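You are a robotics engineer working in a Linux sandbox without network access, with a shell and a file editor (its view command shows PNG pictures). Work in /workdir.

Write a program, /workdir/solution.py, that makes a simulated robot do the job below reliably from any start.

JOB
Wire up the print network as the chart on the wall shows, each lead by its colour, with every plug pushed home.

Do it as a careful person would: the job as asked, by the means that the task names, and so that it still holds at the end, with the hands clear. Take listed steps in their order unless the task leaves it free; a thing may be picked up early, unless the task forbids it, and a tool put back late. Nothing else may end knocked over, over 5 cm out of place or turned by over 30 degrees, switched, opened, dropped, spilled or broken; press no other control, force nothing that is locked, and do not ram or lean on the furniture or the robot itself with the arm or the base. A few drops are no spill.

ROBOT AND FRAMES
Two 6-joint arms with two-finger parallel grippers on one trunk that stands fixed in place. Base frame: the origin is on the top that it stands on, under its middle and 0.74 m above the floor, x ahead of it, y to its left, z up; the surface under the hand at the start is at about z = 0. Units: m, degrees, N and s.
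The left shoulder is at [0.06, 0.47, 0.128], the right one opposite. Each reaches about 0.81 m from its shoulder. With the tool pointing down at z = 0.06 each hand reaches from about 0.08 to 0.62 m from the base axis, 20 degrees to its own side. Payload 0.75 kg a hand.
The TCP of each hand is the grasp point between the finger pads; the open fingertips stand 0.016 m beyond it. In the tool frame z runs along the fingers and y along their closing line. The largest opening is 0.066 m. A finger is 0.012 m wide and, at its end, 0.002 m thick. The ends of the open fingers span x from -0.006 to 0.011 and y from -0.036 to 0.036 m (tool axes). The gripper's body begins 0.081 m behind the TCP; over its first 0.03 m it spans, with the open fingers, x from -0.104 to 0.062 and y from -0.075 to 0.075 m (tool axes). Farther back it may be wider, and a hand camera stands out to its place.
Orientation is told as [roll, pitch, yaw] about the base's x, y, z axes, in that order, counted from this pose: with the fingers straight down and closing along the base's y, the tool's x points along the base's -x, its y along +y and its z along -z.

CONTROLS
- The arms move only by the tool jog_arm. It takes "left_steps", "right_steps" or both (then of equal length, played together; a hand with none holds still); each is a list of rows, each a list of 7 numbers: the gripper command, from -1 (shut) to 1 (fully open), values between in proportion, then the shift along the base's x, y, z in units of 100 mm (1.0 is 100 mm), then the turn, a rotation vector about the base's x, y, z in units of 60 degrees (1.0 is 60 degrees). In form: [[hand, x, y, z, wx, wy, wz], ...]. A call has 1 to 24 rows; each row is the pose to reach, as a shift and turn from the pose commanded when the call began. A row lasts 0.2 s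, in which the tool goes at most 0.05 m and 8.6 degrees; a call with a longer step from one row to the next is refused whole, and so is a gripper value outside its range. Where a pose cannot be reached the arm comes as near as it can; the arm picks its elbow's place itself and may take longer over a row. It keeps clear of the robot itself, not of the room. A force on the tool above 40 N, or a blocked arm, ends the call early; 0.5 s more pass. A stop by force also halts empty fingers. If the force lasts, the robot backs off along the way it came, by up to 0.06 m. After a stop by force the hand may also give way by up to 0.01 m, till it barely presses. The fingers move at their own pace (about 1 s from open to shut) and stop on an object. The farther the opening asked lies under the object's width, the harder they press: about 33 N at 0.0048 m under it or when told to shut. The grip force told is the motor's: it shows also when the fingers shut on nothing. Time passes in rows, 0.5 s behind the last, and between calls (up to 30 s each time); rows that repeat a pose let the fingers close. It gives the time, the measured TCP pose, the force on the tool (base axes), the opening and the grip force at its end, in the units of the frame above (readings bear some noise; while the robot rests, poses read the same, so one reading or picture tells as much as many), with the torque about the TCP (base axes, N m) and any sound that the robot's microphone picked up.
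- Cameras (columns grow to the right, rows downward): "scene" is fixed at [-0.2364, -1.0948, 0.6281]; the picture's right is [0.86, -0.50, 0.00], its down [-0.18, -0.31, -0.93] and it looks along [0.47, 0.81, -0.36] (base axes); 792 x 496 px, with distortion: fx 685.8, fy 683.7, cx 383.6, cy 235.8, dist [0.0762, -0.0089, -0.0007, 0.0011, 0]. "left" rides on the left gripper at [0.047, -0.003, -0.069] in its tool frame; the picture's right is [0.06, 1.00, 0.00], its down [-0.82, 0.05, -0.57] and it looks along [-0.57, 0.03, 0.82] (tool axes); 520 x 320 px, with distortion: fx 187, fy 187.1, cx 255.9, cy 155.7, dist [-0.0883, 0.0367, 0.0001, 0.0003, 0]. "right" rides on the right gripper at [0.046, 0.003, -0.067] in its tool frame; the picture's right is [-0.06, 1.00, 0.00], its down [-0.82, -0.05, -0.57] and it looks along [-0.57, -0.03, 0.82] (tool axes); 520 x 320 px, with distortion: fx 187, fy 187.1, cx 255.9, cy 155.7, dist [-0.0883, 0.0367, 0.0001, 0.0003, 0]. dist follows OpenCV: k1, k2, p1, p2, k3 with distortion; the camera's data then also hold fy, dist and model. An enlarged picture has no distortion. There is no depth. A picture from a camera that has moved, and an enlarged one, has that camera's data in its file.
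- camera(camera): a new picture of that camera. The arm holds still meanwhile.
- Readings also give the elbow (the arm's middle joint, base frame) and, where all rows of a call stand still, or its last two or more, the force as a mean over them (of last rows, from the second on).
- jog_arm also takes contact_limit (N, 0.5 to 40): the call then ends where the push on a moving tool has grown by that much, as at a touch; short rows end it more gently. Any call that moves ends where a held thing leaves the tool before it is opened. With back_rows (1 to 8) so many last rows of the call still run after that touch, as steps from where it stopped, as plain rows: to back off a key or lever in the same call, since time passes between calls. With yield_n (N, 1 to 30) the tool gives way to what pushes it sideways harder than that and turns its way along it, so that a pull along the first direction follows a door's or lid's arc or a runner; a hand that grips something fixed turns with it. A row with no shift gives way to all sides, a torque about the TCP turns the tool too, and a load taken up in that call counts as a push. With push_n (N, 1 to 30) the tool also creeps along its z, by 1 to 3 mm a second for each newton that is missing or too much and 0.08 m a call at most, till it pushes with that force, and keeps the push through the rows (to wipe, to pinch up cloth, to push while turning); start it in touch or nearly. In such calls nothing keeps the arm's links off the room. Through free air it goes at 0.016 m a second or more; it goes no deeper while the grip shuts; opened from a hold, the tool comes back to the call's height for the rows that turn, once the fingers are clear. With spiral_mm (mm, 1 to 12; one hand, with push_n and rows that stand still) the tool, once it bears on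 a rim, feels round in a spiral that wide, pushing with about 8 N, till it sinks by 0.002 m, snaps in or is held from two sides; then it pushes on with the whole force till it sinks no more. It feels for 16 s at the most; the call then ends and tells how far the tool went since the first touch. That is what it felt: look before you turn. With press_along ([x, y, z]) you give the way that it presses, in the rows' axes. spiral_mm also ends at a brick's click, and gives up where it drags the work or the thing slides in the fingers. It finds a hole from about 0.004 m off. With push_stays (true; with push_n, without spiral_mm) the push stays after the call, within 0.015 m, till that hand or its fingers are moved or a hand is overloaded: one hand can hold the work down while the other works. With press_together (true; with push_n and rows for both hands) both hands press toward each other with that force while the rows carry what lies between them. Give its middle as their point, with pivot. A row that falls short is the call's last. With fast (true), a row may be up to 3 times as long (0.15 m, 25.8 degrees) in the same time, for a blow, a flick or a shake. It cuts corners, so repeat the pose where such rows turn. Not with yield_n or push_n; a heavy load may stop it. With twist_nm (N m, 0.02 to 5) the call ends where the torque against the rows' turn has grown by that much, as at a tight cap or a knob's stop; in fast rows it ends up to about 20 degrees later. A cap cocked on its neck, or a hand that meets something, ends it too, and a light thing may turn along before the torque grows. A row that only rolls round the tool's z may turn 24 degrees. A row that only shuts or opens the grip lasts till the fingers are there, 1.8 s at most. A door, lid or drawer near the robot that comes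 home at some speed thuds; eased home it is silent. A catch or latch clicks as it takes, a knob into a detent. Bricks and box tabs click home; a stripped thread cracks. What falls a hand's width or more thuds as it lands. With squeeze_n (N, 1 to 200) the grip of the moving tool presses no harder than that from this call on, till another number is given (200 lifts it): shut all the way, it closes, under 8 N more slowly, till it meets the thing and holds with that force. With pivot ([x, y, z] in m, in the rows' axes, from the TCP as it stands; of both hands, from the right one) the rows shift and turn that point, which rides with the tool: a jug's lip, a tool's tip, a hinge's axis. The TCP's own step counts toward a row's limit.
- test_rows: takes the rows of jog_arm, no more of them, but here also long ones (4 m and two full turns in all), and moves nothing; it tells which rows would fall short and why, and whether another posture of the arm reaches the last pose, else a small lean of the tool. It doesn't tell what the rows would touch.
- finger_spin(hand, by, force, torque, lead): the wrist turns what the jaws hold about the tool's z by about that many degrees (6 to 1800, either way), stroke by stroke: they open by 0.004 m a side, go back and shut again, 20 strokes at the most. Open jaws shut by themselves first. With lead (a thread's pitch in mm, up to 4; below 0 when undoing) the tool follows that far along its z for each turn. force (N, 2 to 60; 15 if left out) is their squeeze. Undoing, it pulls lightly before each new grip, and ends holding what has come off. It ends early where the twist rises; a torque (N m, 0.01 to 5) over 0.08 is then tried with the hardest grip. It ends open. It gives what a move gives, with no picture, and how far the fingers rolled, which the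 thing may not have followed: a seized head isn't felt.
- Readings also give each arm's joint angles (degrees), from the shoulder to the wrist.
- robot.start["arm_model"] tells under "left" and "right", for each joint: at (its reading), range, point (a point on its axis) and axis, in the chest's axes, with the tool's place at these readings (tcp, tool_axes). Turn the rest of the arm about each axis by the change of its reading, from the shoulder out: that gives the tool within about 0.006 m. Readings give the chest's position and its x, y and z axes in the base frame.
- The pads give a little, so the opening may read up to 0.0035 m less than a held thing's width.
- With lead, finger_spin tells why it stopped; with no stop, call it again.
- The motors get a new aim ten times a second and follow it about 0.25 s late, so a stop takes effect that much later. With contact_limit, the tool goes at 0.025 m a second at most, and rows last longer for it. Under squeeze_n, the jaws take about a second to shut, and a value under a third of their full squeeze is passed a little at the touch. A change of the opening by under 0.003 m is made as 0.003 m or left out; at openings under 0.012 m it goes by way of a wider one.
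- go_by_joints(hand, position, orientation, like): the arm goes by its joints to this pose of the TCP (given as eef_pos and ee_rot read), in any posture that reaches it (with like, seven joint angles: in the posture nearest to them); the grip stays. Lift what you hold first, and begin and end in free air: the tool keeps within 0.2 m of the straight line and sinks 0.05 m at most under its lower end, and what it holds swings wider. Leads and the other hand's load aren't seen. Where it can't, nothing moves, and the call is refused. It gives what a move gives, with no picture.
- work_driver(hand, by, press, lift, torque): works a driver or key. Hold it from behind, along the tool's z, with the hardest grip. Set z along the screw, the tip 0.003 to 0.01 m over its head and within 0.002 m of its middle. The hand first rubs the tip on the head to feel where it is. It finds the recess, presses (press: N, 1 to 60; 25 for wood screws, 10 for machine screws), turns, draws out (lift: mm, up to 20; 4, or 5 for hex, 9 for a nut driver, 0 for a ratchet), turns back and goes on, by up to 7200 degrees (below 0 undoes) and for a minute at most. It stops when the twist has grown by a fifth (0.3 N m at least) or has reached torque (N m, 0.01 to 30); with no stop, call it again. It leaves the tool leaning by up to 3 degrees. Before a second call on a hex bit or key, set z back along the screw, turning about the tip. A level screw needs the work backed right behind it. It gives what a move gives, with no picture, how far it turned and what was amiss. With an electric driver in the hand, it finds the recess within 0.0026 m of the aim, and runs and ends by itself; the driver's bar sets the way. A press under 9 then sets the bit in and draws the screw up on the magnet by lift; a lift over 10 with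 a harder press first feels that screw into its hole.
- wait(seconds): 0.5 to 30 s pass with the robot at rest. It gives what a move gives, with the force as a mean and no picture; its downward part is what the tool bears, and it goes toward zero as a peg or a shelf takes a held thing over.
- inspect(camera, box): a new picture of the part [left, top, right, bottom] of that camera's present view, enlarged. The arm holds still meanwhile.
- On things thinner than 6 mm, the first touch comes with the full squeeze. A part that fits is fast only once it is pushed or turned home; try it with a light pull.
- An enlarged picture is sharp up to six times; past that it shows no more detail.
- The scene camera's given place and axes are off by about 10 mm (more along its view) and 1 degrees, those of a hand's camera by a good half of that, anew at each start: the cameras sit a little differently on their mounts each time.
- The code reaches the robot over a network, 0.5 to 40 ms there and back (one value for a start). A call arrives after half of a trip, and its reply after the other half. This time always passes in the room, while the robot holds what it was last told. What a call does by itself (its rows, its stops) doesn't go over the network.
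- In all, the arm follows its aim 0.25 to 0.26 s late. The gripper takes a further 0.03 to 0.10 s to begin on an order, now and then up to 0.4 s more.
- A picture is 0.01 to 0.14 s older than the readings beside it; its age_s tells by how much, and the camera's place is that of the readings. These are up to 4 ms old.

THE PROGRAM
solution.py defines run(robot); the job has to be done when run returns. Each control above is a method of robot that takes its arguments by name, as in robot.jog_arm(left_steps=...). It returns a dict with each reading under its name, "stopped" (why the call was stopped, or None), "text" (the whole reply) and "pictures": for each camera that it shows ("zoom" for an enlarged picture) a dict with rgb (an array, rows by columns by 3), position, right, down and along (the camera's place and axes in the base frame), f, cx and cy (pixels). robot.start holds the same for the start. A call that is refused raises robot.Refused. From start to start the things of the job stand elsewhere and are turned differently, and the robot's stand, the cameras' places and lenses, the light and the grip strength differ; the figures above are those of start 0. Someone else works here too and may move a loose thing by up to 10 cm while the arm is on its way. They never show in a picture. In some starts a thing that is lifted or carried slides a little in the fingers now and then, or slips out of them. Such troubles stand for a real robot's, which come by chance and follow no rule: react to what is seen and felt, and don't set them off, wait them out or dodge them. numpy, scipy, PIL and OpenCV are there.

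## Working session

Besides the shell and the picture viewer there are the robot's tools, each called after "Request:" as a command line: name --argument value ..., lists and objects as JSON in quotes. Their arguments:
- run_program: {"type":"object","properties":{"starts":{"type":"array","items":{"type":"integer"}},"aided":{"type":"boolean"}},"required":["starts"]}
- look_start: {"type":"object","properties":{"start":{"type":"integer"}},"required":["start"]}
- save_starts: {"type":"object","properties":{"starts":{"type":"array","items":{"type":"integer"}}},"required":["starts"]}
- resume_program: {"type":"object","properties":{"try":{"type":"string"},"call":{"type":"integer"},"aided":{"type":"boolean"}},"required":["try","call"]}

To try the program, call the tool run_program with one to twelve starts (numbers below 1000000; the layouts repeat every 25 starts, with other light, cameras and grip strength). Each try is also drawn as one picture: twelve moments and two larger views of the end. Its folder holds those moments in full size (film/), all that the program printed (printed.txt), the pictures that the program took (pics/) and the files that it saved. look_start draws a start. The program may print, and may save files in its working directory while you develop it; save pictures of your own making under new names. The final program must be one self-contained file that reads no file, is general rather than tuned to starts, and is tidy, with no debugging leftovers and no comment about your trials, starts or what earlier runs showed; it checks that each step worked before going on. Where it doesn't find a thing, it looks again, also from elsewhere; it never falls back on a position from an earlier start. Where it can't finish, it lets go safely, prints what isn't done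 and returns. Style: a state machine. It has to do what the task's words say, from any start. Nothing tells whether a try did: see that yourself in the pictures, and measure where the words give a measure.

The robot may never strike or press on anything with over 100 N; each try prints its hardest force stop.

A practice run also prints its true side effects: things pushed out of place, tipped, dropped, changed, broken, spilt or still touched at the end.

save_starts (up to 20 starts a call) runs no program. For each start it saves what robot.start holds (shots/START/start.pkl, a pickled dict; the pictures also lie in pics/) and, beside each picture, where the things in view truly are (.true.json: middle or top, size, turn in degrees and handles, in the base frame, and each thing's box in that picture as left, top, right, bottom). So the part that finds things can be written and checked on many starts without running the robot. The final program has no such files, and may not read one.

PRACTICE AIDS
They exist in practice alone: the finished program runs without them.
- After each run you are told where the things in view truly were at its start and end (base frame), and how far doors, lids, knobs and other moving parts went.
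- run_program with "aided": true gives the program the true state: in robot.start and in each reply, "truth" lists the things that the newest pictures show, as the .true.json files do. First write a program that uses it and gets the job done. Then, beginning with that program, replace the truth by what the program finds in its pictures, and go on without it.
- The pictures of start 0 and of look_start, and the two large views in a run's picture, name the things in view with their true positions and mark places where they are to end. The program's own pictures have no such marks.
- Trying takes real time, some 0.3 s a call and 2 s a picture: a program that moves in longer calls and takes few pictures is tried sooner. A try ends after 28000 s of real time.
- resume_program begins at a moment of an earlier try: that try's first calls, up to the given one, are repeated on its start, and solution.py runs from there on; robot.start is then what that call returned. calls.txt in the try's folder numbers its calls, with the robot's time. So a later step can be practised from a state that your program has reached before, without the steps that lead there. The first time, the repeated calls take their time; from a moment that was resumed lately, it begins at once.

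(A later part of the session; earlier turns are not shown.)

View /workdir/v/sc0.png

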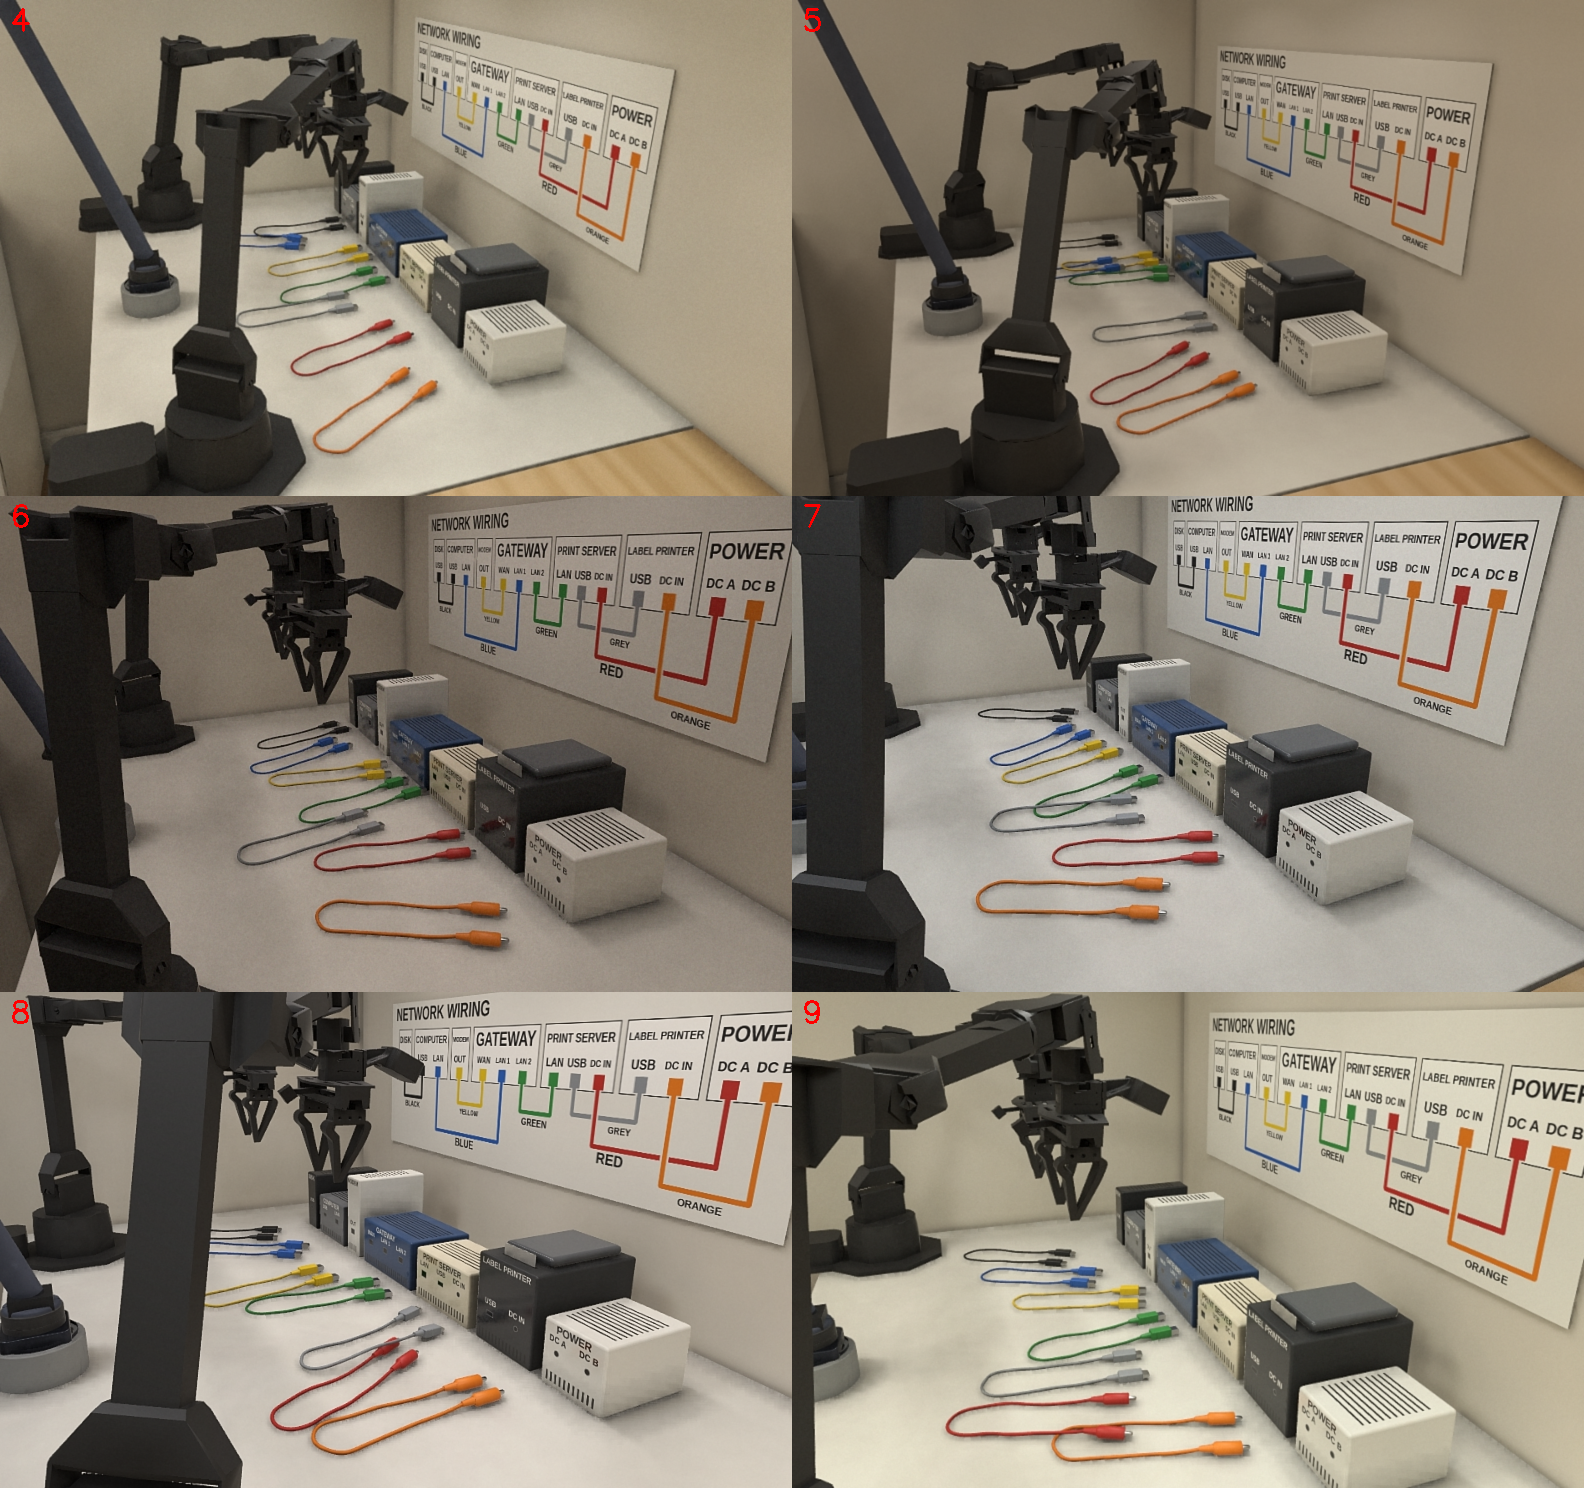

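View /workdir/v/sc1.png

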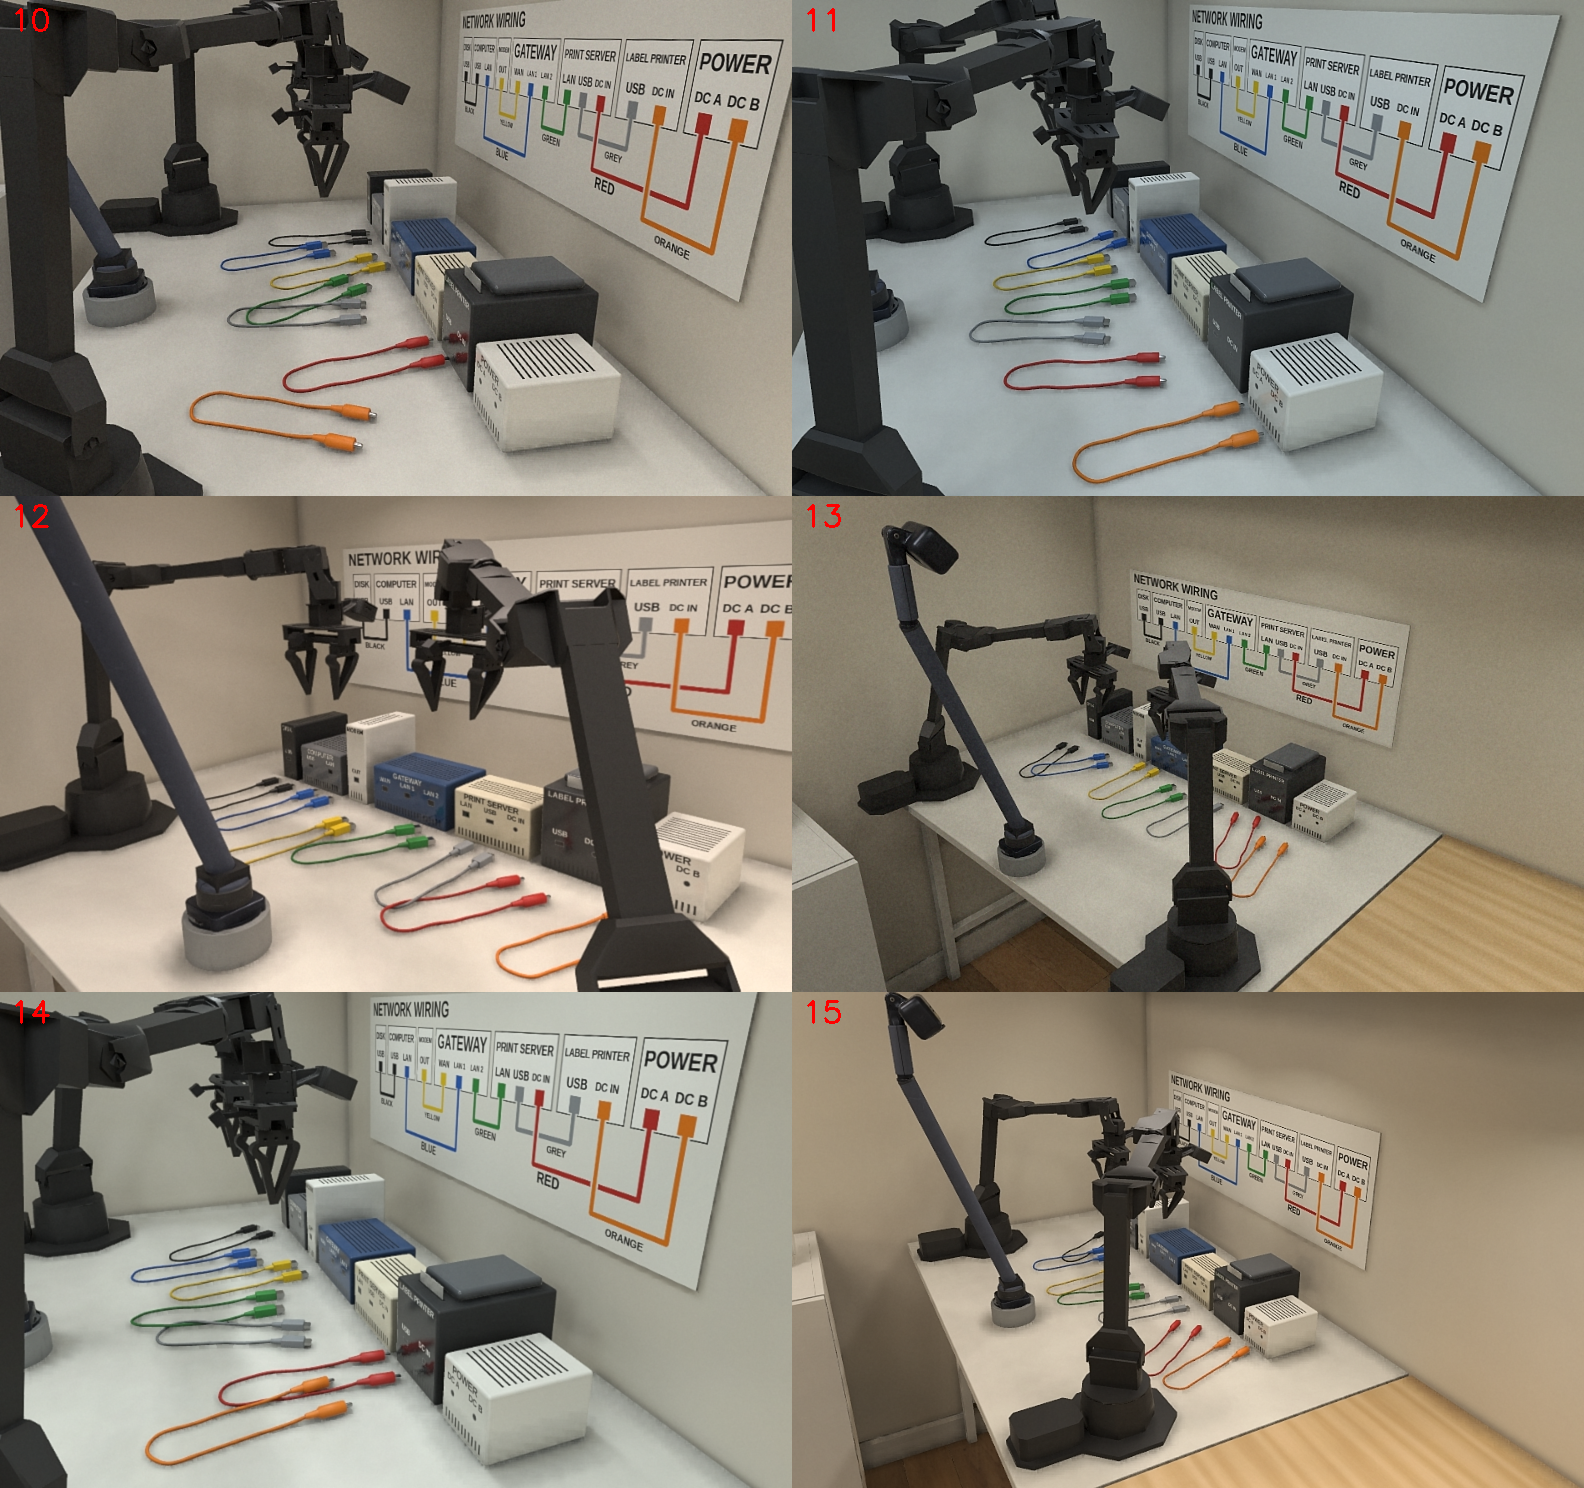

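```bash
cd /workdir; python3 -c "
import pickle, cv2, numpy as np
ims=[]
for s in range(16,25):
    d=pickle.load(open(f'shots/{s}/start.pkl','rb'))
    im=np.ascontiguousarray(d['pictures']['scene']['rgb'][:,:,::-1])
    cv2.putText(im,str(s),(10,30),0,1,(0,0,255),2)
    ims.append(cv2.resize(im,(600,376),interpolation=cv2.INTER_AREA))
cv2.imwrite(f'v/sc2.png',np.vstack([np.hstack(ims[:3]),np.hstack(ims[3:6]),np.hstack(ims[6:])]))
"
python3 - <<'E'
import json,glob,collections
for s in range(25):
    T=json.load(open(f'/workdir/shots/{s}/pics/000_scene.true.json'))['things']
    print(s,' '.join(f"{t['name'][:2]}({t['centre'][0]:.2f},{t['centre'][1]:.2f},{t['centre'][2]*1000:.0f},{t['yaw']+90:.0f},{t['tilt']})" for t in T if 'plug' in t['name']))
E
```

```text
0 bl(0.31,0.41,6,21,90) bl(0.33,0.36,6,21,90) bl(0.26,0.21,7,0,90) bl(0.26,0.16,7,0,90) ye(0.37,0.15,7,12,90) ye(0.38,0.09,7,12,90) gr(0.36,0.01,7,3,90) gr(0.37,-0.01,7,18,90) gr(0.38,-0.10,6,-16,90) gr(0.36,-0.15,6,-19,90)
1 bl(0.44,0.42,6,10,90) bl(0.44,0.37,6,4,90) bl(0.40,0.32,7,13,89) bl(0.40,0.27,8,10,88) ye(0.47,0.26,7,-24,90) ye(0.45,0.21,7,-23,90) gr(0.45,0.09,7,-33,90) gr(0.42,0.04,7,-33,90) gr(0.37,-0.04,6,-7,90) gr(0.37,-0.10,6,-7,90)
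2 bl(0.35,0.33,6,35,90) bl(0.38,0.29,6,31,90) bl(0.43,0.23,7,6,90) bl(0.44,0.18,7,5,90) ye(0.46,0.12,7,-7,90) ye(0.45,0.07,7,-15,90) gr(0.47,0.02,7,11,90) gr(0.48,-0.04,7,11,90) gr(0.47,-0.11,6,15,90) gr(0.48,-0.17,6,15,90)
3 bl(0.44,0.44,6,-10,90) bl(0.43,0.39,6,-10,90) bl(0.38,0.30,7,23,90) bl(0.40,0.25,7,23,90) ye(0.48,0.19,7,-7,90) ye(0.48,0.13,7,-7,90) gr(0.43,0.09,7,-4,90) gr(0.43,0.03,7,-4,90) gr(0.38,-0.02,6,33,90) gr(0.40,-0.06,6,32,90)
4 bl(0.43,0.32,6,-1,90) bl(0.43,0.26,6,0,90) bl(0.32,0.22,8,-36,86) bl(0.30,0.18,7,-25,90) ye(0.42,0.12,7,7,90) ye(0.43,0.07,7,7,90) gr(0.41,0.00,7,9,90) gr(0.42,-0.05,7,9,90) gr(0.33,-0.08,6,1,90) gr(0.33,-0.14,6,1,90)
5 bl(0.39,0.41,6,-7,90) bl(0.39,0.36,6,-7,90) bl(0.34,0.23,7,3,90) bl(0.34,0.18,7,3,90) ye(0.44,0.24,7,-4,90) ye(0.43,0.19,7,-4,90) gr(0.44,0.14,7,-17,90) gr(0.42,0.09,7,-17,90) gr(0.41,-0.12,6,-4,90) gr(0.41,-0.17,6,-4,90)
6 bl(0.46,0.40,6,14,90) bl(0.48,0.34,6,14,90) bl(0.42,0.28,7,21,90) bl(0.44,0.23,7,21,90) ye(0.47,0.11,7,-12,90) ye(0.46,0.06,7,-12,90) gr(0.48,0.01,7,12,90) gr(0.49,-0.05,7,12,90) gr(0.37,-0.08,6,9,90) gr(0.38,-0.14,6,9,90)
7 bl(0.46,0.38,6,-34,90) bl(0.43,0.34,6,-34,90) bl(0.42,0.26,7,26,90) bl(0.44,0.21,7,26,90) ye(0.44,0.15,7,15,90) ye(0.46,0.10,7,15,90) gr(0.46,0.00,7,15,90) gr(0.47,-0.05,7,10,90) gr(0.41,-0.09,7,-16,88) gr(0.39,-0.15,6,-15,90)
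8 bl(0.42,0.44,6,-28,90) bl(0.39,0.39,6,-28,90) bl(0.43,0.31,7,-36,90) bl(0.40,0.27,7,-36,90) ye(0.40,0.17,7,6,90) ye(0.41,0.11,7,5,90) gr(0.46,0.07,7,-8,90) gr(0.45,0.01,7,-8,90) gr(0.47,-0.07,6,20,90) gr(0.46,-0.14,9,15,82)
9 bl(0.39,0.35,6,-30,90) bl(0.36,0.30,6,-30,90) bl(0.41,0.23,7,-28,90) bl(0.39,0.19,7,-28,90) ye(0.46,0.12,7,-18,90) ye(0.45,0.07,7,-18,90) gr(0.46,0.01,7,3,90) gr(0.46,-0.04,7,3,90) gr(0.39,-0.09,6,-8,90) gr(0.38,-0.14,6,-8,90)
10 bl(0.43,0.29,6,-6,90) bl(0.42,0.24,6,-6,90) bl(0.32,0.23,7,12,90) bl(0.34,0.18,7,12,90) ye(0.41,0.14,7,17,90) ye(0.43,0.09,7,17,90) gr(0.35,0.04,7,28,90) gr(0.38,-0.01,7,28,90) gr(0.36,-0.06,7,-8,88) gr(0.35,-0.11,6,-3,90)
11 bl(0.37,0.36,6,5,90) bl(0.37,0.31,6,5,90) bl(0.43,0.25,7,18,90) bl(0.44,0.20,7,19,90) ye(0.38,0.14,7,2,90) ye(0.38,0.09,7,1,90) gr(0.40,0.02,7,-4,90) gr(0.38,-0.03,7,-7,90) gr(0.32,-0.09,6,-23,90) gr(0.31,-0.13,6,-28,90)
12 bl(0.37,0.44,6,-6,90) bl(0.36,0.39,6,-6,90) bl(0.37,0.32,7,-8,90) bl(0.36,0.27,7,-8,90) ye(0.31,0.17,7,-15,90) ye(0.30,0.14,7,-6,90) gr(0.37,0.06,7,-31,90) gr(0.35,0.01,7,-28,90) gr(0.38,-0.05,6,-2,90) gr(0.37,-0.10,6,1,90)
13 bl(0.41,0.40,6,13,90) bl(0.42,0.36,6,12,90) bl(0.44,0.26,7,-28,90) bl(0.41,0.22,7,-30,90) ye(0.48,0.14,7,0,90) ye(0.48,0.08,7,0,90) gr(0.44,-0.00,7,-16,90) gr(0.43,-0.06,7,-16,90) gr(0.46,-0.11,6,-3,90) gr(0.46,-0.16,6,-3,90)
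14 bl(0.39,0.38,6,24,90) bl(0.41,0.33,6,24,90) bl(0.35,0.24,7,0,90) bl(0.35,0.18,7,0,90) ye(0.40,0.15,7,4,90) ye(0.41,0.10,7,4,90) gr(0.35,0.04,7,-6,90) gr(0.34,-0.02,7,-2,90) gr(0.36,-0.07,6,-25,90) gr(0.35,-0.12,6,-26,90)
15 bl(0.36,0.37,6,30,90) bl(0.39,0.32,6,31,90) bl(0.32,0.26,7,-4,90) bl(0.31,0.20,7,-5,90) ye(0.30,0.13,7,9,90) ye(0.31,0.08,7,5,90) gr(0.31,-0.00,7,-16,90) gr(0.30,-0.05,7,-18,90) gr(0.36,-0.10,6,-8,90) gr(0.35,-0.16,6,-8,90)
16 bl(0.39,0.31,6,-1,90) bl(0.38,0.25,6,3,90) bl(0.31,0.29,7,6,90) bl(0.30,0.23,7,16,90) ye(0.30,0.18,7,1,90) ye(0.30,0.13,7,1,90) gr(0.30,0.09,7,6,90) gr(0.31,0.04,7,6,90) gr(0.38,-0.03,6,-4,90) gr(0.37,-0.09,6,-4,90)
17 bl(0.44,0.35,6,-1,90) bl(0.43,0.30,6,-1,90) bl(0.39,0.25,7,13,90) bl(0.41,0.20,7,13,90) ye(0.43,0.16,7,2,90) ye(0.43,0.11,7,2,90) gr(0.33,0.03,7,31,90) gr(0.36,-0.01,7,31,90) gr(0.36,-0.09,6,27,90) gr(0.38,-0.14,6,25,90)
18 bl(0.40,0.38,6,-9,90) bl(0.39,0.32,6,-9,90) bl(0.34,0.27,7,16,90) bl(0.36,0.22,8,12,88) ye(0.43,0.15,7,-23,90) ye(0.41,0.10,7,-23,90) gr(0.34,0.02,7,20,90) gr(0.35,-0.02,7,17,89) gr(0.38,-0.09,6,-17,90) gr(0.36,-0.14,6,-14,90)
19 bl(0.39,0.39,6,-5,90) bl(0.39,0.34,6,-5,90) bl(0.37,0.25,7,12,90) bl(0.38,0.20,7,10,90) ye(0.35,0.11,7,-17,90) ye(0.34,0.07,7,-17,90) gr(0.39,-0.01,7,-8,90) gr(0.39,-0.06,7,-8,90) gr(0.39,-0.10,6,-1,90) gr(0.39,-0.15,6,-1,90)
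20 bl(0.33,0.41,6,21,90) bl(0.35,0.36,6,21,90) bl(0.27,0.29,7,22,90) bl(0.29,0.24,7,22,90) ye(0.40,0.21,7,-36,90) ye(0.36,0.16,7,-36,90) gr(0.32,0.08,7,-2,90) gr(0.32,0.02,7,-2,90) gr(0.32,-0.03,6,-15,90) gr(0.31,-0.08,6,-15,90)
21 bl(0.39,0.40,6,25,90) bl(0.41,0.35,6,25,90) bl(0.32,0.28,7,5,90) bl(0.33,0.22,7,5,90) ye(0.42,0.17,7,17,90) ye(0.43,0.12,7,17,90) gr(0.35,0.05,7,25,90) gr(0.37,0.00,8,25,88) gr(0.37,-0.07,6,-29,90) gr(0.34,-0.11,6,-29,90)
22 bl(0.40,0.41,6,-29,90) bl(0.38,0.37,6,-29,90) bl(0.44,0.25,7,-9,90) bl(0.43,0.20,7,-10,90) ye(0.41,0.12,7,22,90) ye(0.43,0.07,7,21,90) gr(0.38,0.01,8,-13,88) gr(0.37,-0.04,7,-12,90) gr(0.34,-0.10,6,14,90) gr(0.35,-0.15,6,18,89)
23 bl(0.37,0.41,6,9,90) bl(0.38,0.35,6,9,90) bl(0.38,0.24,7,25,90) bl(0.40,0.19,7,25,90) ye(0.37,0.12,7,27,90) ye(0.37,0.07,7,23,90) gr(0.40,0.00,7,7,90) gr(0.41,-0.05,7,4,90) gr(0.36,-0.09,6,-2,90) gr(0.36,-0.14,6,-2,90)
24 bl(0.39,0.39,6,25,90) bl(0.41,0.34,6,25,90) bl(0.34,0.27,7,7,90) bl(0.35,0.22,7,7,90) ye(0.40,0.15,7,7,90) ye(0.40,0.10,7,7,90) gr(0.40,0.02,7,29,90) gr(0.43,-0.02,7,28,90) gr(0.43,-0.07,6,2,90) gr(0.43,-0.13,6,5,90)
```

View /workdir/v/sc2.png

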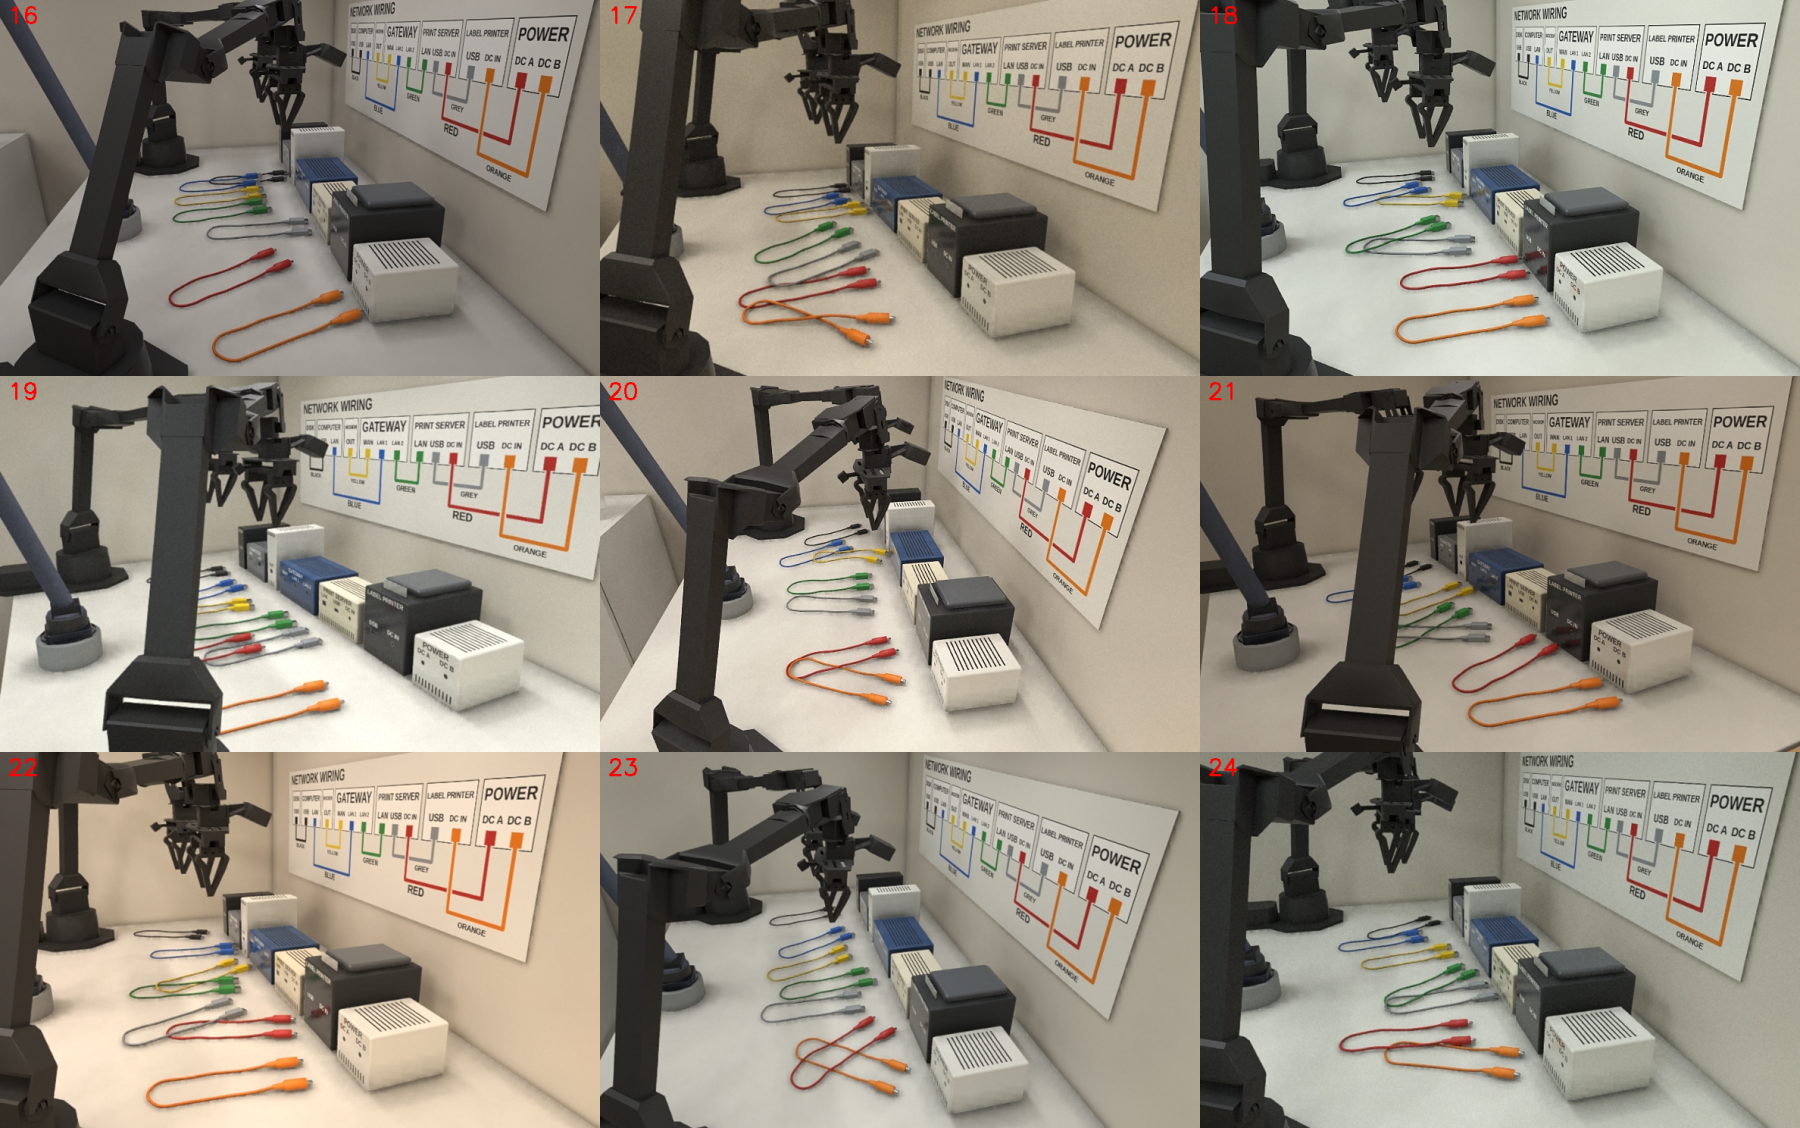

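```bash
cd /workdir; cat > solution.py <<'E'
import numpy as np, time, os, pickle, sys
from scipy.spatial.transform import Rotation as Ro
R0=np.diag([-1.,1,-1])
def rot(rpy): return Ro.from_euler('xyz',rpy,degrees=True).as_matrix()@R0
def run(robot):
    print(os.getcwd(), os.listdir('.'))
    st={'r':robot.start}
    def move(h,p,rpy,g=1):
        r=st['r']; p0=np.array(r[h+'_eef_pos']); dR=Ro.from_matrix(rot(rpy)@rot(r[h+'_ee_rot']).T).as_rotvec(degrees=True)
        d=np.array(p)-p0
        n=int(max(1,np.ceil(np.linalg.norm(d)/0.04),np.ceil(np.linalg.norm(dR)/7)))
        rows=[[g,*(d*10*k/n),*(dR/60*k/n)] for k in range(1,n+1)]
        t=time.time()
        r=robot.jog_arm(**{h+'_steps':[[float(x) for x in w] for w in rows]}); st['r']=r
        print('move',h,p,rpy,'->',r[h+'_eef_pos'],r[h+'_ee_rot'],r[h+'_force'],r['stopped'],r['t'],list(r['pictures']),round(time.time()-t,2))
        return r
    def cam(h):
        t=time.time(); r=robot.camera(camera=h); print('cam',round(time.time()-t,2),r.get('t'),[x['name'] for x in r.get('truth',[])] if isinstance(r.get('truth'),list) else r.get('truth')); return r
    def zoom(h,box):
        t=time.time(); r=robot.inspect(camera=h,box=box); p=r['pictures']['zoom']; print('zoom',box,round(time.time()-t,2),r.get('t'),{k:(v if k!='rgb' else v.shape) for k,v in p.items()}); return r
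    r=move('left',[0.30,0.30,0.22],[0,-30,0]); print(r['text']); print(r.keys())
    move('right',[0.30,-0.30,0.22],[0,-30,0])
    r=cam('left'); print(r['text']); cam('right')
    r=zoom('left',[0,0,520,320]); print(r['text'])
    for h,ys in (('left',[0.33,0.20,0.08]),('right',[-0.35,-0.22,-0.10])):
        for y in ys:
            move(h,[0.33,y,0.07],[0,-35,0])
            cam(h)
            r=zoom(h,[170,100,350,240])
        print(r.get('truth'))
        move(h,[0.30,ys[0],0.15],[0,-35,0])
    move('right',[0.33,-0.10,0.05],[0,-30,0]); cam('right'); zoom('right',[170,60,350,200])
    move('right',[0.33,-0.10,0.15],[0,-30,0])
    pickle.dump(1,open('x.pkl','wb'))
E
```

```text
(no output)
```

Request:
run_program --starts '[0]' --aided true

```text
start 0: the program ran to its end; ended at 20 s after 29 calls; force stops 0; side effects: none; picture: runs/003_start0/film.png
truly, at the start (base frame, m): black usb lead middle [0.216, 0.343, 0.003]; black usb plug middle [0.313, 0.411, 0.006], turned -69.0 degrees; black usb plug middle [0.333, 0.36, 0.006], turned -69.0 degrees; blue network lead middle [0.147, 0.187, 0.003]; blue network plug middle [0.263, 0.214, 0.007], turned -90.0 degrees; blue network plug middle [0.263, 0.16, 0.007], turned -90.0 degrees; yellow network lead middle [0.258, 0.095, 0.003]; yellow network plug middle [0.367, 0.146, 0.007], turned -78.0 degrees; yellow network plug middle [0.378, 0.093, 0.007], turned -78.0 degrees; green network lead middle [0.255, -0.026, 0.004]; green network plug middle [0.363, 0.011, 0.007], turned -87.0 degrees; green network plug middle [0.374, -0.015, 0.007], turned -72.0 degrees; grey usb lead middle [0.262, -0.089, 0.003]; grey usb plug middle [0.379, -0.101, 0.006], turned -106.0 degrees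; grey usb plug middle [0.362, -0.152, 0.006], turned -109.0 degrees; red power lead middle [0.203, -0.208, 0.003]
truly, at the end (base frame, m): black usb lead middle [0.216, 0.343, 0.003]; black usb plug middle [0.313, 0.411, 0.006], turned -69.0 degrees; black usb plug middle [0.333, 0.36, 0.006], turned -69.0 degrees; blue network lead middle [0.147, 0.187, 0.003]; blue network plug middle [0.263, 0.214, 0.007], turned -90.0 degrees; blue network plug middle [0.263, 0.16, 0.007], turned -90.0 degrees; yellow network lead middle [0.258, 0.095, 0.003]; yellow network plug middle [0.367, 0.146, 0.007], turned -78.0 degrees; yellow network plug middle [0.378, 0.093, 0.007], turned -78.0 degrees; green network lead middle [0.255, -0.026, 0.004]; green network plug middle [0.363, 0.011, 0.007], turned -87.0 degrees; green network plug middle [0.374, -0.015, 0.007], turned -72.0 degrees; grey usb lead middle [0.262, -0.089, 0.003]; grey usb plug middle [0.379, -0.101, 0.006], turned -106.0 degrees; grey usb plug middle [0.362, -0.152, 0.006], turned -109.0 degrees; red power lead middle [0.203, -0.208, 0.003]
 [0.339, 0.14, 0.007]], 'top_z': 0.007}, {'name': 'yellow network plug', 'centre': [0.367, 0.146, 0.007], 'size': [0.015, 0.014, 0.061], 'yaw': -78.0, 'tilt': 90, 'foot_top_z': [0.0, 0.014]}, {'name': 'yellow network plug', 'centre': [0.378, 0.093, 0.007], 'size': [0.015, 0.014, 0.061], 'yaw': -78.0, 'tilt': 90, 'foot_top_z': [0.0, 0.014]}, {'name': 'green network lead', 'centre': [0.255, -0.026, 0.004], 'corners': [[0.185, -0.023, 0.003], [0.195, -0.063, 0.006], [0.347, -0.024, 0.007], [0.334, 0.01, 0.007]], 'top_z': 0.007}, {'name': 'green network plug', 'centre': [0.363, 0.011, 0.007], 'size': [0.015, 0.014, 0.061], 'yaw': -87.0, 'tilt': 90, 'foot_top_z': [0.0,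 0.014]}, {'name': 'green network plug', 'centre': [0.374, -0.015, 0.007], 'size': [0.015, 0.014, 0.061], 'yaw': -72.0, 'tilt': 90, 'foot_top_z': [0.0, 0.014]}, {'name': 'grey usb lead', 'centre': [0.262, -0.089, 0.003], 'corners': [[0.19, -0.087, 0.002], [0.337, -0.143, 0.006], [0.353, -0.093, 0.006], [0.209, -0.045, 0.002]], 'top_z': 0.006}, {'name': 'grey usb plug', 'centre': [0.379, -0.101, 0.006], 'size': [0.016, 0.012, 0.057], 'yaw': -106.0, 'tilt': 90, 'foot_top_z': [0.0, 0.012]}, {'name': 'grey usb plug', 'centre': [0.362, -0.152, 0.006], 'size': [0.016, 0.012, 0.057], 'yaw': -109.0, 'tilt': 90, 'foot_top_z': [0.0, 0.012]}, {'name': 'red power lead', 'centre': [0.203, -0.208, 0.003], 'corners': [[0.127, -0.208, 0.002], [0.281, -0.258, 0.007], [0.295, -0.206, 0.007], [0.14, -0.174, 0.002]], 'top_z': 0.007}]
move right [0.3, -0.35, 0.15] [0, -35, 0] -> [0.3023, -0.3447, 0.1514] [0.2, -35.1, -0.2] [4.1, 3.4, 0.7] None 16.4 [] 0.42
move right [0.33, -0.1, 0.05] [0, -30, 0] -> [0.3246, -0.1067, 0.0483] [-0.3, -30.0, -0.1] [-1.8, -7.2, 0.8] None 18.4 [] 0.56
cam 0.29 None ['black usb lead', 'black usb plug', 'black usb plug', 'blue network lead', 'blue network plug', 'blue network plug', 'yellow network lead', 'yellow network plug', 'yellow network plug', 'green network lead', 'green network plug', 'green network plug', 'grey usb lead', 'grey usb plug', 'grey usb plug', 'red power lead']
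zoom [170, 60, 350, 200] 0.25 None {'position': array([ 0.2524, -0.1023,  0.0827]), 'right': array([0.0551, 0.9982, 0.0257]), 'down': array([ 0.4197, -0.0465,  0.9065]), 'along': array([ 0.906 , -0.0392, -0.4214]), 'f': 414.6, 'cx': 250.4, 'cy': 220.2, 'age_s': 0.033, 'rgb': (321, 520, 3)}
move right [0.33, -0.1, 0.15] [0, -30, 0] -> [0.3301, -0.0979, 0.139] [-1.5, -29.5, 1.1] [0.4, 1.6, -5.1] None 19.6 [] 0.27
```

```bash
cd /workdir; ls runs/003_start0 runs/003_start0/*/; cut -c1-330 runs/003_start0/printed.txt | grep -v "^cam" | head -70; cat runs/003_start0/calls.txt | cut -c1-150 | head -8
```

```text
runs/003_start0:
calls.txt
film
film.png
pics
printed.txt
solution.py
x.pkl

runs/003_start0/film/:
00_0s.png
01_0s.png
02_5s.png
03_5s.png
04_5s.png
05_10s.png
06_10s.png
07_16s.png
08_16s.png
09_16s.png
10_20s.png
11_20s.png

runs/003_start0/pics/:
000_left.json
000_left.png
000_right.json
000_right.png
000_scene.json
000_scene.png
003_left.json
003_left.png
004_right.json
004_right.png
005_zoom.json
005_zoom.png
007_left.json
007_left.png
009_zoom.json
009_zoom.png
011_left.json
011_left.png
012_zoom.json
012_zoom.png
014_left.json
014_left.png
015_zoom.json
015_zoom.png
019_right.json
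019_right.png
020_zoom.json
020_zoom.png
022_right.json
022_right.png
023_zoom.json
023_zoom.png
025_right.json
025_right.png
026_zoom.json
026_zoom.png
030_right.json
030_right.png
031_zoom.json
031_zoom.png
/workdir/runs/003_start0 ['.link', 'solution.py', 'printed.txt', 'pics']
move left [0.3, 0.3, 0.22] [0, -30, 0] -> [0.3006, 0.2877, 0.2194] [0.6, -27.3, -0.5] [0.0, 1.6, -4.9] stopped in row 6 (left hand): the arm was blocked (upper arm on something outside); the commanded pose is now the measured one 2.0 [] 0.45
t: 2.0
left_eef_pos: [0.3006, 0.2877, 0.2194]
left_ee_rot: [0.6, -27.3, -0.5]
left_force: [0.0, 1.6, -4.9]
left_torque: [-0.2, -0.13, -0.11]
left_finger_gap: 0.0659
left_grasp_force: 0.0
left_joint angles: [50.9, -22.9, 0.0, 118.7, -22.8, 68.1, 56.1]
left_elbow: [0.0209, 0.5179, 0.4281]
right_eef_pos: [0.3101, -0.1676, 0.2465]
right_ee_rot: [-0.6, 0.5, 0.3]
right_force: [-0.6, -0.8, -1.9]
right_torque: [0.14, -0.18, 0.03]
right_finger_gap: 0.0659
right_grasp_force: 0.1
right_joint angles: [50.4, 7.2, 0.0, 77.4, 0.0, 96.3, 50.1]
right_elbow: [0.1219, -0.395, 0.418]
left joints allow a turn about the tool's z of: [230.0, -120.0]
the left upper arm leant on something, up to 47 N
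chest position: [-0.0, -0.0001, 0.1277]
chest axes: [[1.0, 0.0001, 0.0], [-0.0001, 1.0, 0.0], [0.0, 0.0, 1.0]]
hardest press of base, trunk or arm so far: 45 N
stops so far: 1
stopped in row 6 (left hand): the arm was blocked (upper arm on something outside); the commanded pose is now the measured one
dict_keys(['stopped', 'text', 't', 'left_eef_pos', 'left_ee_rot', 'left_force', 'left_torque', 'left_finger_gap', 'left_grasp_force', 'left_joint angles', 'left_elbow', 'right_eef_pos', 'right_ee_rot', 'right_force', 'right_torque', 'right_finger_gap', 'right_grasp_force', 'right_joint angles', 'right_elbow', "left joints allow 
move right [0.3, -0.3, 0.22] [0, -30, 0] -> [0.2969, -0.2977, 0.223] [0.1, -29.5, 0.6] [2.9, 5.4, 2.5] None 3.6 [] 0.34
taken
zoom [0, 0, 520, 320] 0.23 None {'position': array([0.2287, 0.2836, 0.2586]), 'right': array([-0.0506,  0.9985, -0.0194]), 'down': array([0.4611, 0.0405, 0.8865]), 'along': array([ 0.8859,  0.0359, -0.4624]), 'f': 178.8, 'cx': 257.0, 'cy': 155.9, 'age_s': 0.031, 'rgb': (321, 520, 3)}
0.96 times; it has an f, cx and cy of its own
move left [0.33, 0.33, 0.07] [0, -35, 0] -> [0.3305, 0.3279, 0.0776] [-1.0, -35.5, 1.0] [0.5, -0.5, 3.0] None 5.0 [] 0.3
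zoom [170, 100, 350, 240] 0.37 None {'position': array([0.2536, 0.3244, 0.1043]), 'right': array([-0.0525,  0.9975, -0.0467]), 'down': array([0.3276, 0.0614, 0.9428]), 'along': array([ 0.9433,  0.0341, -0.3301]), 'f': 415.8, 'cx': 250.4, 'cy': 127.0, 'age_s': 0.038, 'rgb': (321, 520, 3)}
move left [0.33, 0.2, 0.07] [0, -35, 0] -> [0.3273, 0.2031, 0.0639] [1.0, -35.0, -1.4] [-2.6, 5.4, -1.2] None 6.4 [] 0.29
zoom [170, 100, 350, 240] 0.21 None {'position': array([0.2509, 0.1999, 0.0924]), 'right': array([-0.0377,  0.9991, -0.0194]), 'down': array([0.3391, 0.031 , 0.9403]), 'along': array([ 0.94  ,  0.0288, -0.3399]), 'f': 415.8, 'cx': 250.4, 'cy': 127.0, 'age_s': 0.036, 'rgb': (321, 520, 3)}
move left [0.33, 0.08, 0.07] [0, -35, 0] -> [0.3292, 0.0797, 0.0709] [0.5, -35.0, -0.2] [-2.4, 8.2, -0.2] None 7.8 [] 0.29
zoom [170, 100, 350, 240] 0.2 None {'position': array([0.2528, 0.0755, 0.0992]), 'right': array([-0.0529,  0.9982, -0.028 ]), 'down': array([0.3383, 0.0444, 0.9401]), 'along': array([ 0.9396,  0.0402, -0.34  ]), 'f': 415.8, 'cx': 250.4, 'cy': 127.0, 'age_s': 0.043, 'rgb': (321, 520, 3)}
[{'name': 'black usb lead', 'centre': [0.216, 0.343, 0.003], 'corners': [[0.148, 0.337, 0.002], [0.161, 0.298, 0.002], [0.308, 0.351, 0.006], [0.289, 0.401, 0.006]], 'top_z': 0.006}, {'name': 'black usb plug', 'centre': [0.313, 0.411, 0.006], 'size': [0.016, 0.012, 0.057], 'yaw': -69.0, 'tilt': 90, 'foot_top_z': [0.0, 0.012]}, {
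move left [0.3, 0.33, 0.15] [0, -35, 0] -> [0.3039, 0.3052, 0.1404] [1.2, -34.2, -1.0] [-0.9, 4.4, -2.6] stopped in row 7 (left hand): the arm was blocked (upper arm on something outside); the commanded pose is now the measured one 10.1 [] 0.43
move right [0.33, -0.35, 0.07] [0, -35, 0] -> [0.3291, -0.3488, 0.0744] [0.5, -35.2, -0.3] [-1.3, 1.3, 2.7] None 11.6 [] 0.49
zoom [170, 100, 350, 240] 0.25 None {'position': array([ 0.254 , -0.3457,  0.102 ]), 'right': array([0.0445, 0.9983, 0.0395]), 'down': array([ 0.3354, -0.0522,  0.9406]), 'along': array([ 0.941 , -0.0286, -0.3371]), 'f': 415.8, 'cx': 250.4, 'cy': 127.0, 'age_s': 0.019, 'rgb': (321, 520, 3)}
move right [0.33, -0.22, 0.07] [0, -35, 0] -> [0.3291, -0.2243, 0.0638] [-0.5, -34.7, 0.8] [-2.3, -5.5, 0.3] None 13.0 [] 0.3
zoom [170, 100, 350, 240] 0.22 None {'position': array([ 0.2542, -0.2213,  0.0926]), 'right': array([0.0393, 0.9989, 0.0265]), 'down': array([ 0.3441, -0.0385,  0.9381]), 'along': array([ 0.9382, -0.0278, -0.3452]), 'f': 415.8, 'cx': 250.4, 'cy': 127.0, 'age_s': 0.016, 'rgb': (321, 520, 3)}
move right [0.33, -0.1, 0.07] [0, -35, 0] -> [0.3317, -0.1002, 0.07] [-0.1, -35.0, -0.2] [-2.0, -6.1, 0.4] None 14.4 [] 0.31
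zoom [170, 100, 350, 240] 0.21 None {'position': array([ 0.2567, -0.0958,  0.0984]), 'right': array([0.0526, 0.9981, 0.0327]), 'down': array([ 0.3392, -0.0486,  0.9394]), 'along': array([ 0.9393, -0.0383, -0.341 ]), 'f': 415.8, 'cx': 250.4, 'cy': 127.0, 'age_s': 0.024, 'rgb': (321, 520, 3)}
[{'name': 'black usb lead', 'centre': [0.216, 0.343, 0.003], 'corners': [[0.148, 0.337, 0.002], [0.161, 0.298, 0.002], [0.308, 0.351, 0.006], [0.289, 0.401, 0.006]], 'top_z': 0.006}, {'name': 'black usb plug', 'centre': [0.313, 0.411, 0.006], 'size': [0.016, 0.012, 0.057], 'yaw': -69.0, 'tilt': 90, 'foot_top_z': [0.0, 0.012]}, {
move right [0.3, -0.35, 0.15] [0, -35, 0] -> [0.3023, -0.3447, 0.1514] [0.2, -35.1, -0.2] [4.1, 3.4, 0.7] None 16.4 [] 0.42
move right [0.33, -0.1, 0.05] [0, -30, 0] -> [0.3246, -0.1067, 0.0483] [-0.3, -30.0, -0.1] [-1.8, -7.2, 0.8] None 18.4 [] 0.56
zoom [170, 60, 350, 200] 0.25 None {'position': array([ 0.2524, -0.1023,  0.0827]), 'right': array([0.0551, 0.9982, 0.0257]), 'down': array([ 0.4197, -0.0465,  0.9065]), 'along': array([ 0.906 , -0.0392, -0.4214]), 'f': 414.6, 'cx': 250.4, 'cy': 220.2, 'age_s': 0.033, 'rgb': (321, 520, 3)}
move right [0.33, -0.1, 0.15] [0, -30, 0] -> [0.3301, -0.0979, 0.139] [-1.5, -29.5, 1.1] [0.4, 1.6, -5.1] None 19.6 [] 0.27
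1 2.0 s jog_arm
2 3.6 s jog_arm
3 3.6 s camera
4 3.6 s camera
5 3.7 s inspect
6 5.0 s jog_arm
7 5.0 s camera
8 5.1 s inspect
```

View /workdir/runs/003_start0/film.png

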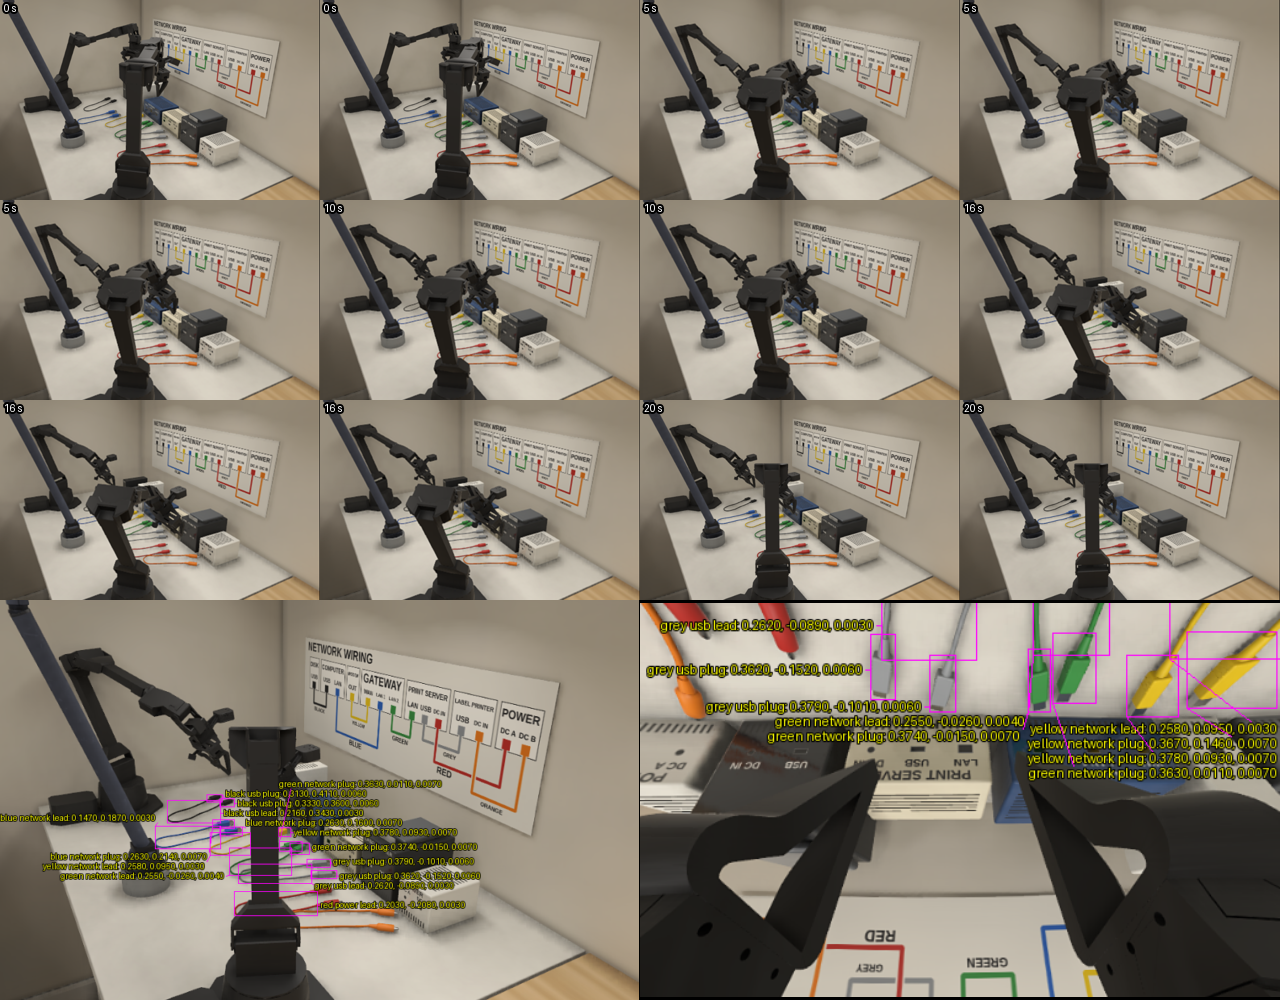

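```bash
cd /workdir; cat > mont.py <<'E'
import sys,cv2,numpy as np
def mont(files,out,cols=3,flip=True,scale=1.0,label=True):
    ims=[]
    for f in files:
        im=cv2.imread(f) if isinstance(f,str) else f
        if flip: im=im[::-1,::-1]
        if scale!=1: im=cv2.resize(im,None,fx=scale,fy=scale,interpolation=cv2.INTER_AREA if scale<1 else cv2.INTER_CUBIC)
        im=np.ascontiguousarray(im)
        if label and isinstance(f,str): cv2.putText(im,f.split('/')[-1][:-4],(3,12),0,0.45,(255,0,255),1)
        ims.append(im)
    H=max(i.shape[0] for i in ims);W=max(i.shape[1] for i in ims)
    rows=(len(ims)+cols-1)//cols
    o=np.zeros((rows*H,cols*W,3),np.uint8)
    for k,i in enumerate(ims): o[k//cols*H:k//cols*H+i.shape[0],k%cols*W:k%cols*W+i.shape[1]]=i
    cv2.imwrite(out,o)
if __name__=='__main__':
    mont(sys.argv[4:],sys.argv[1],int(sys.argv[2]),scale=abs(float(sys.argv[3])),flip=float(sys.argv[3])>0)
E
cd runs/003_start0/pics; python3 ../../../mont.py /workdir/v/a.png 3 1 007_left.png 011_left.png 014_left.png 009_zoom.png 012_zoom.png 015_zoom.png 025_right.png 022_right.png 019_right.png 026_zoom.png 023_zoom.png 020_zoom.png
```

```text
(no output)
```

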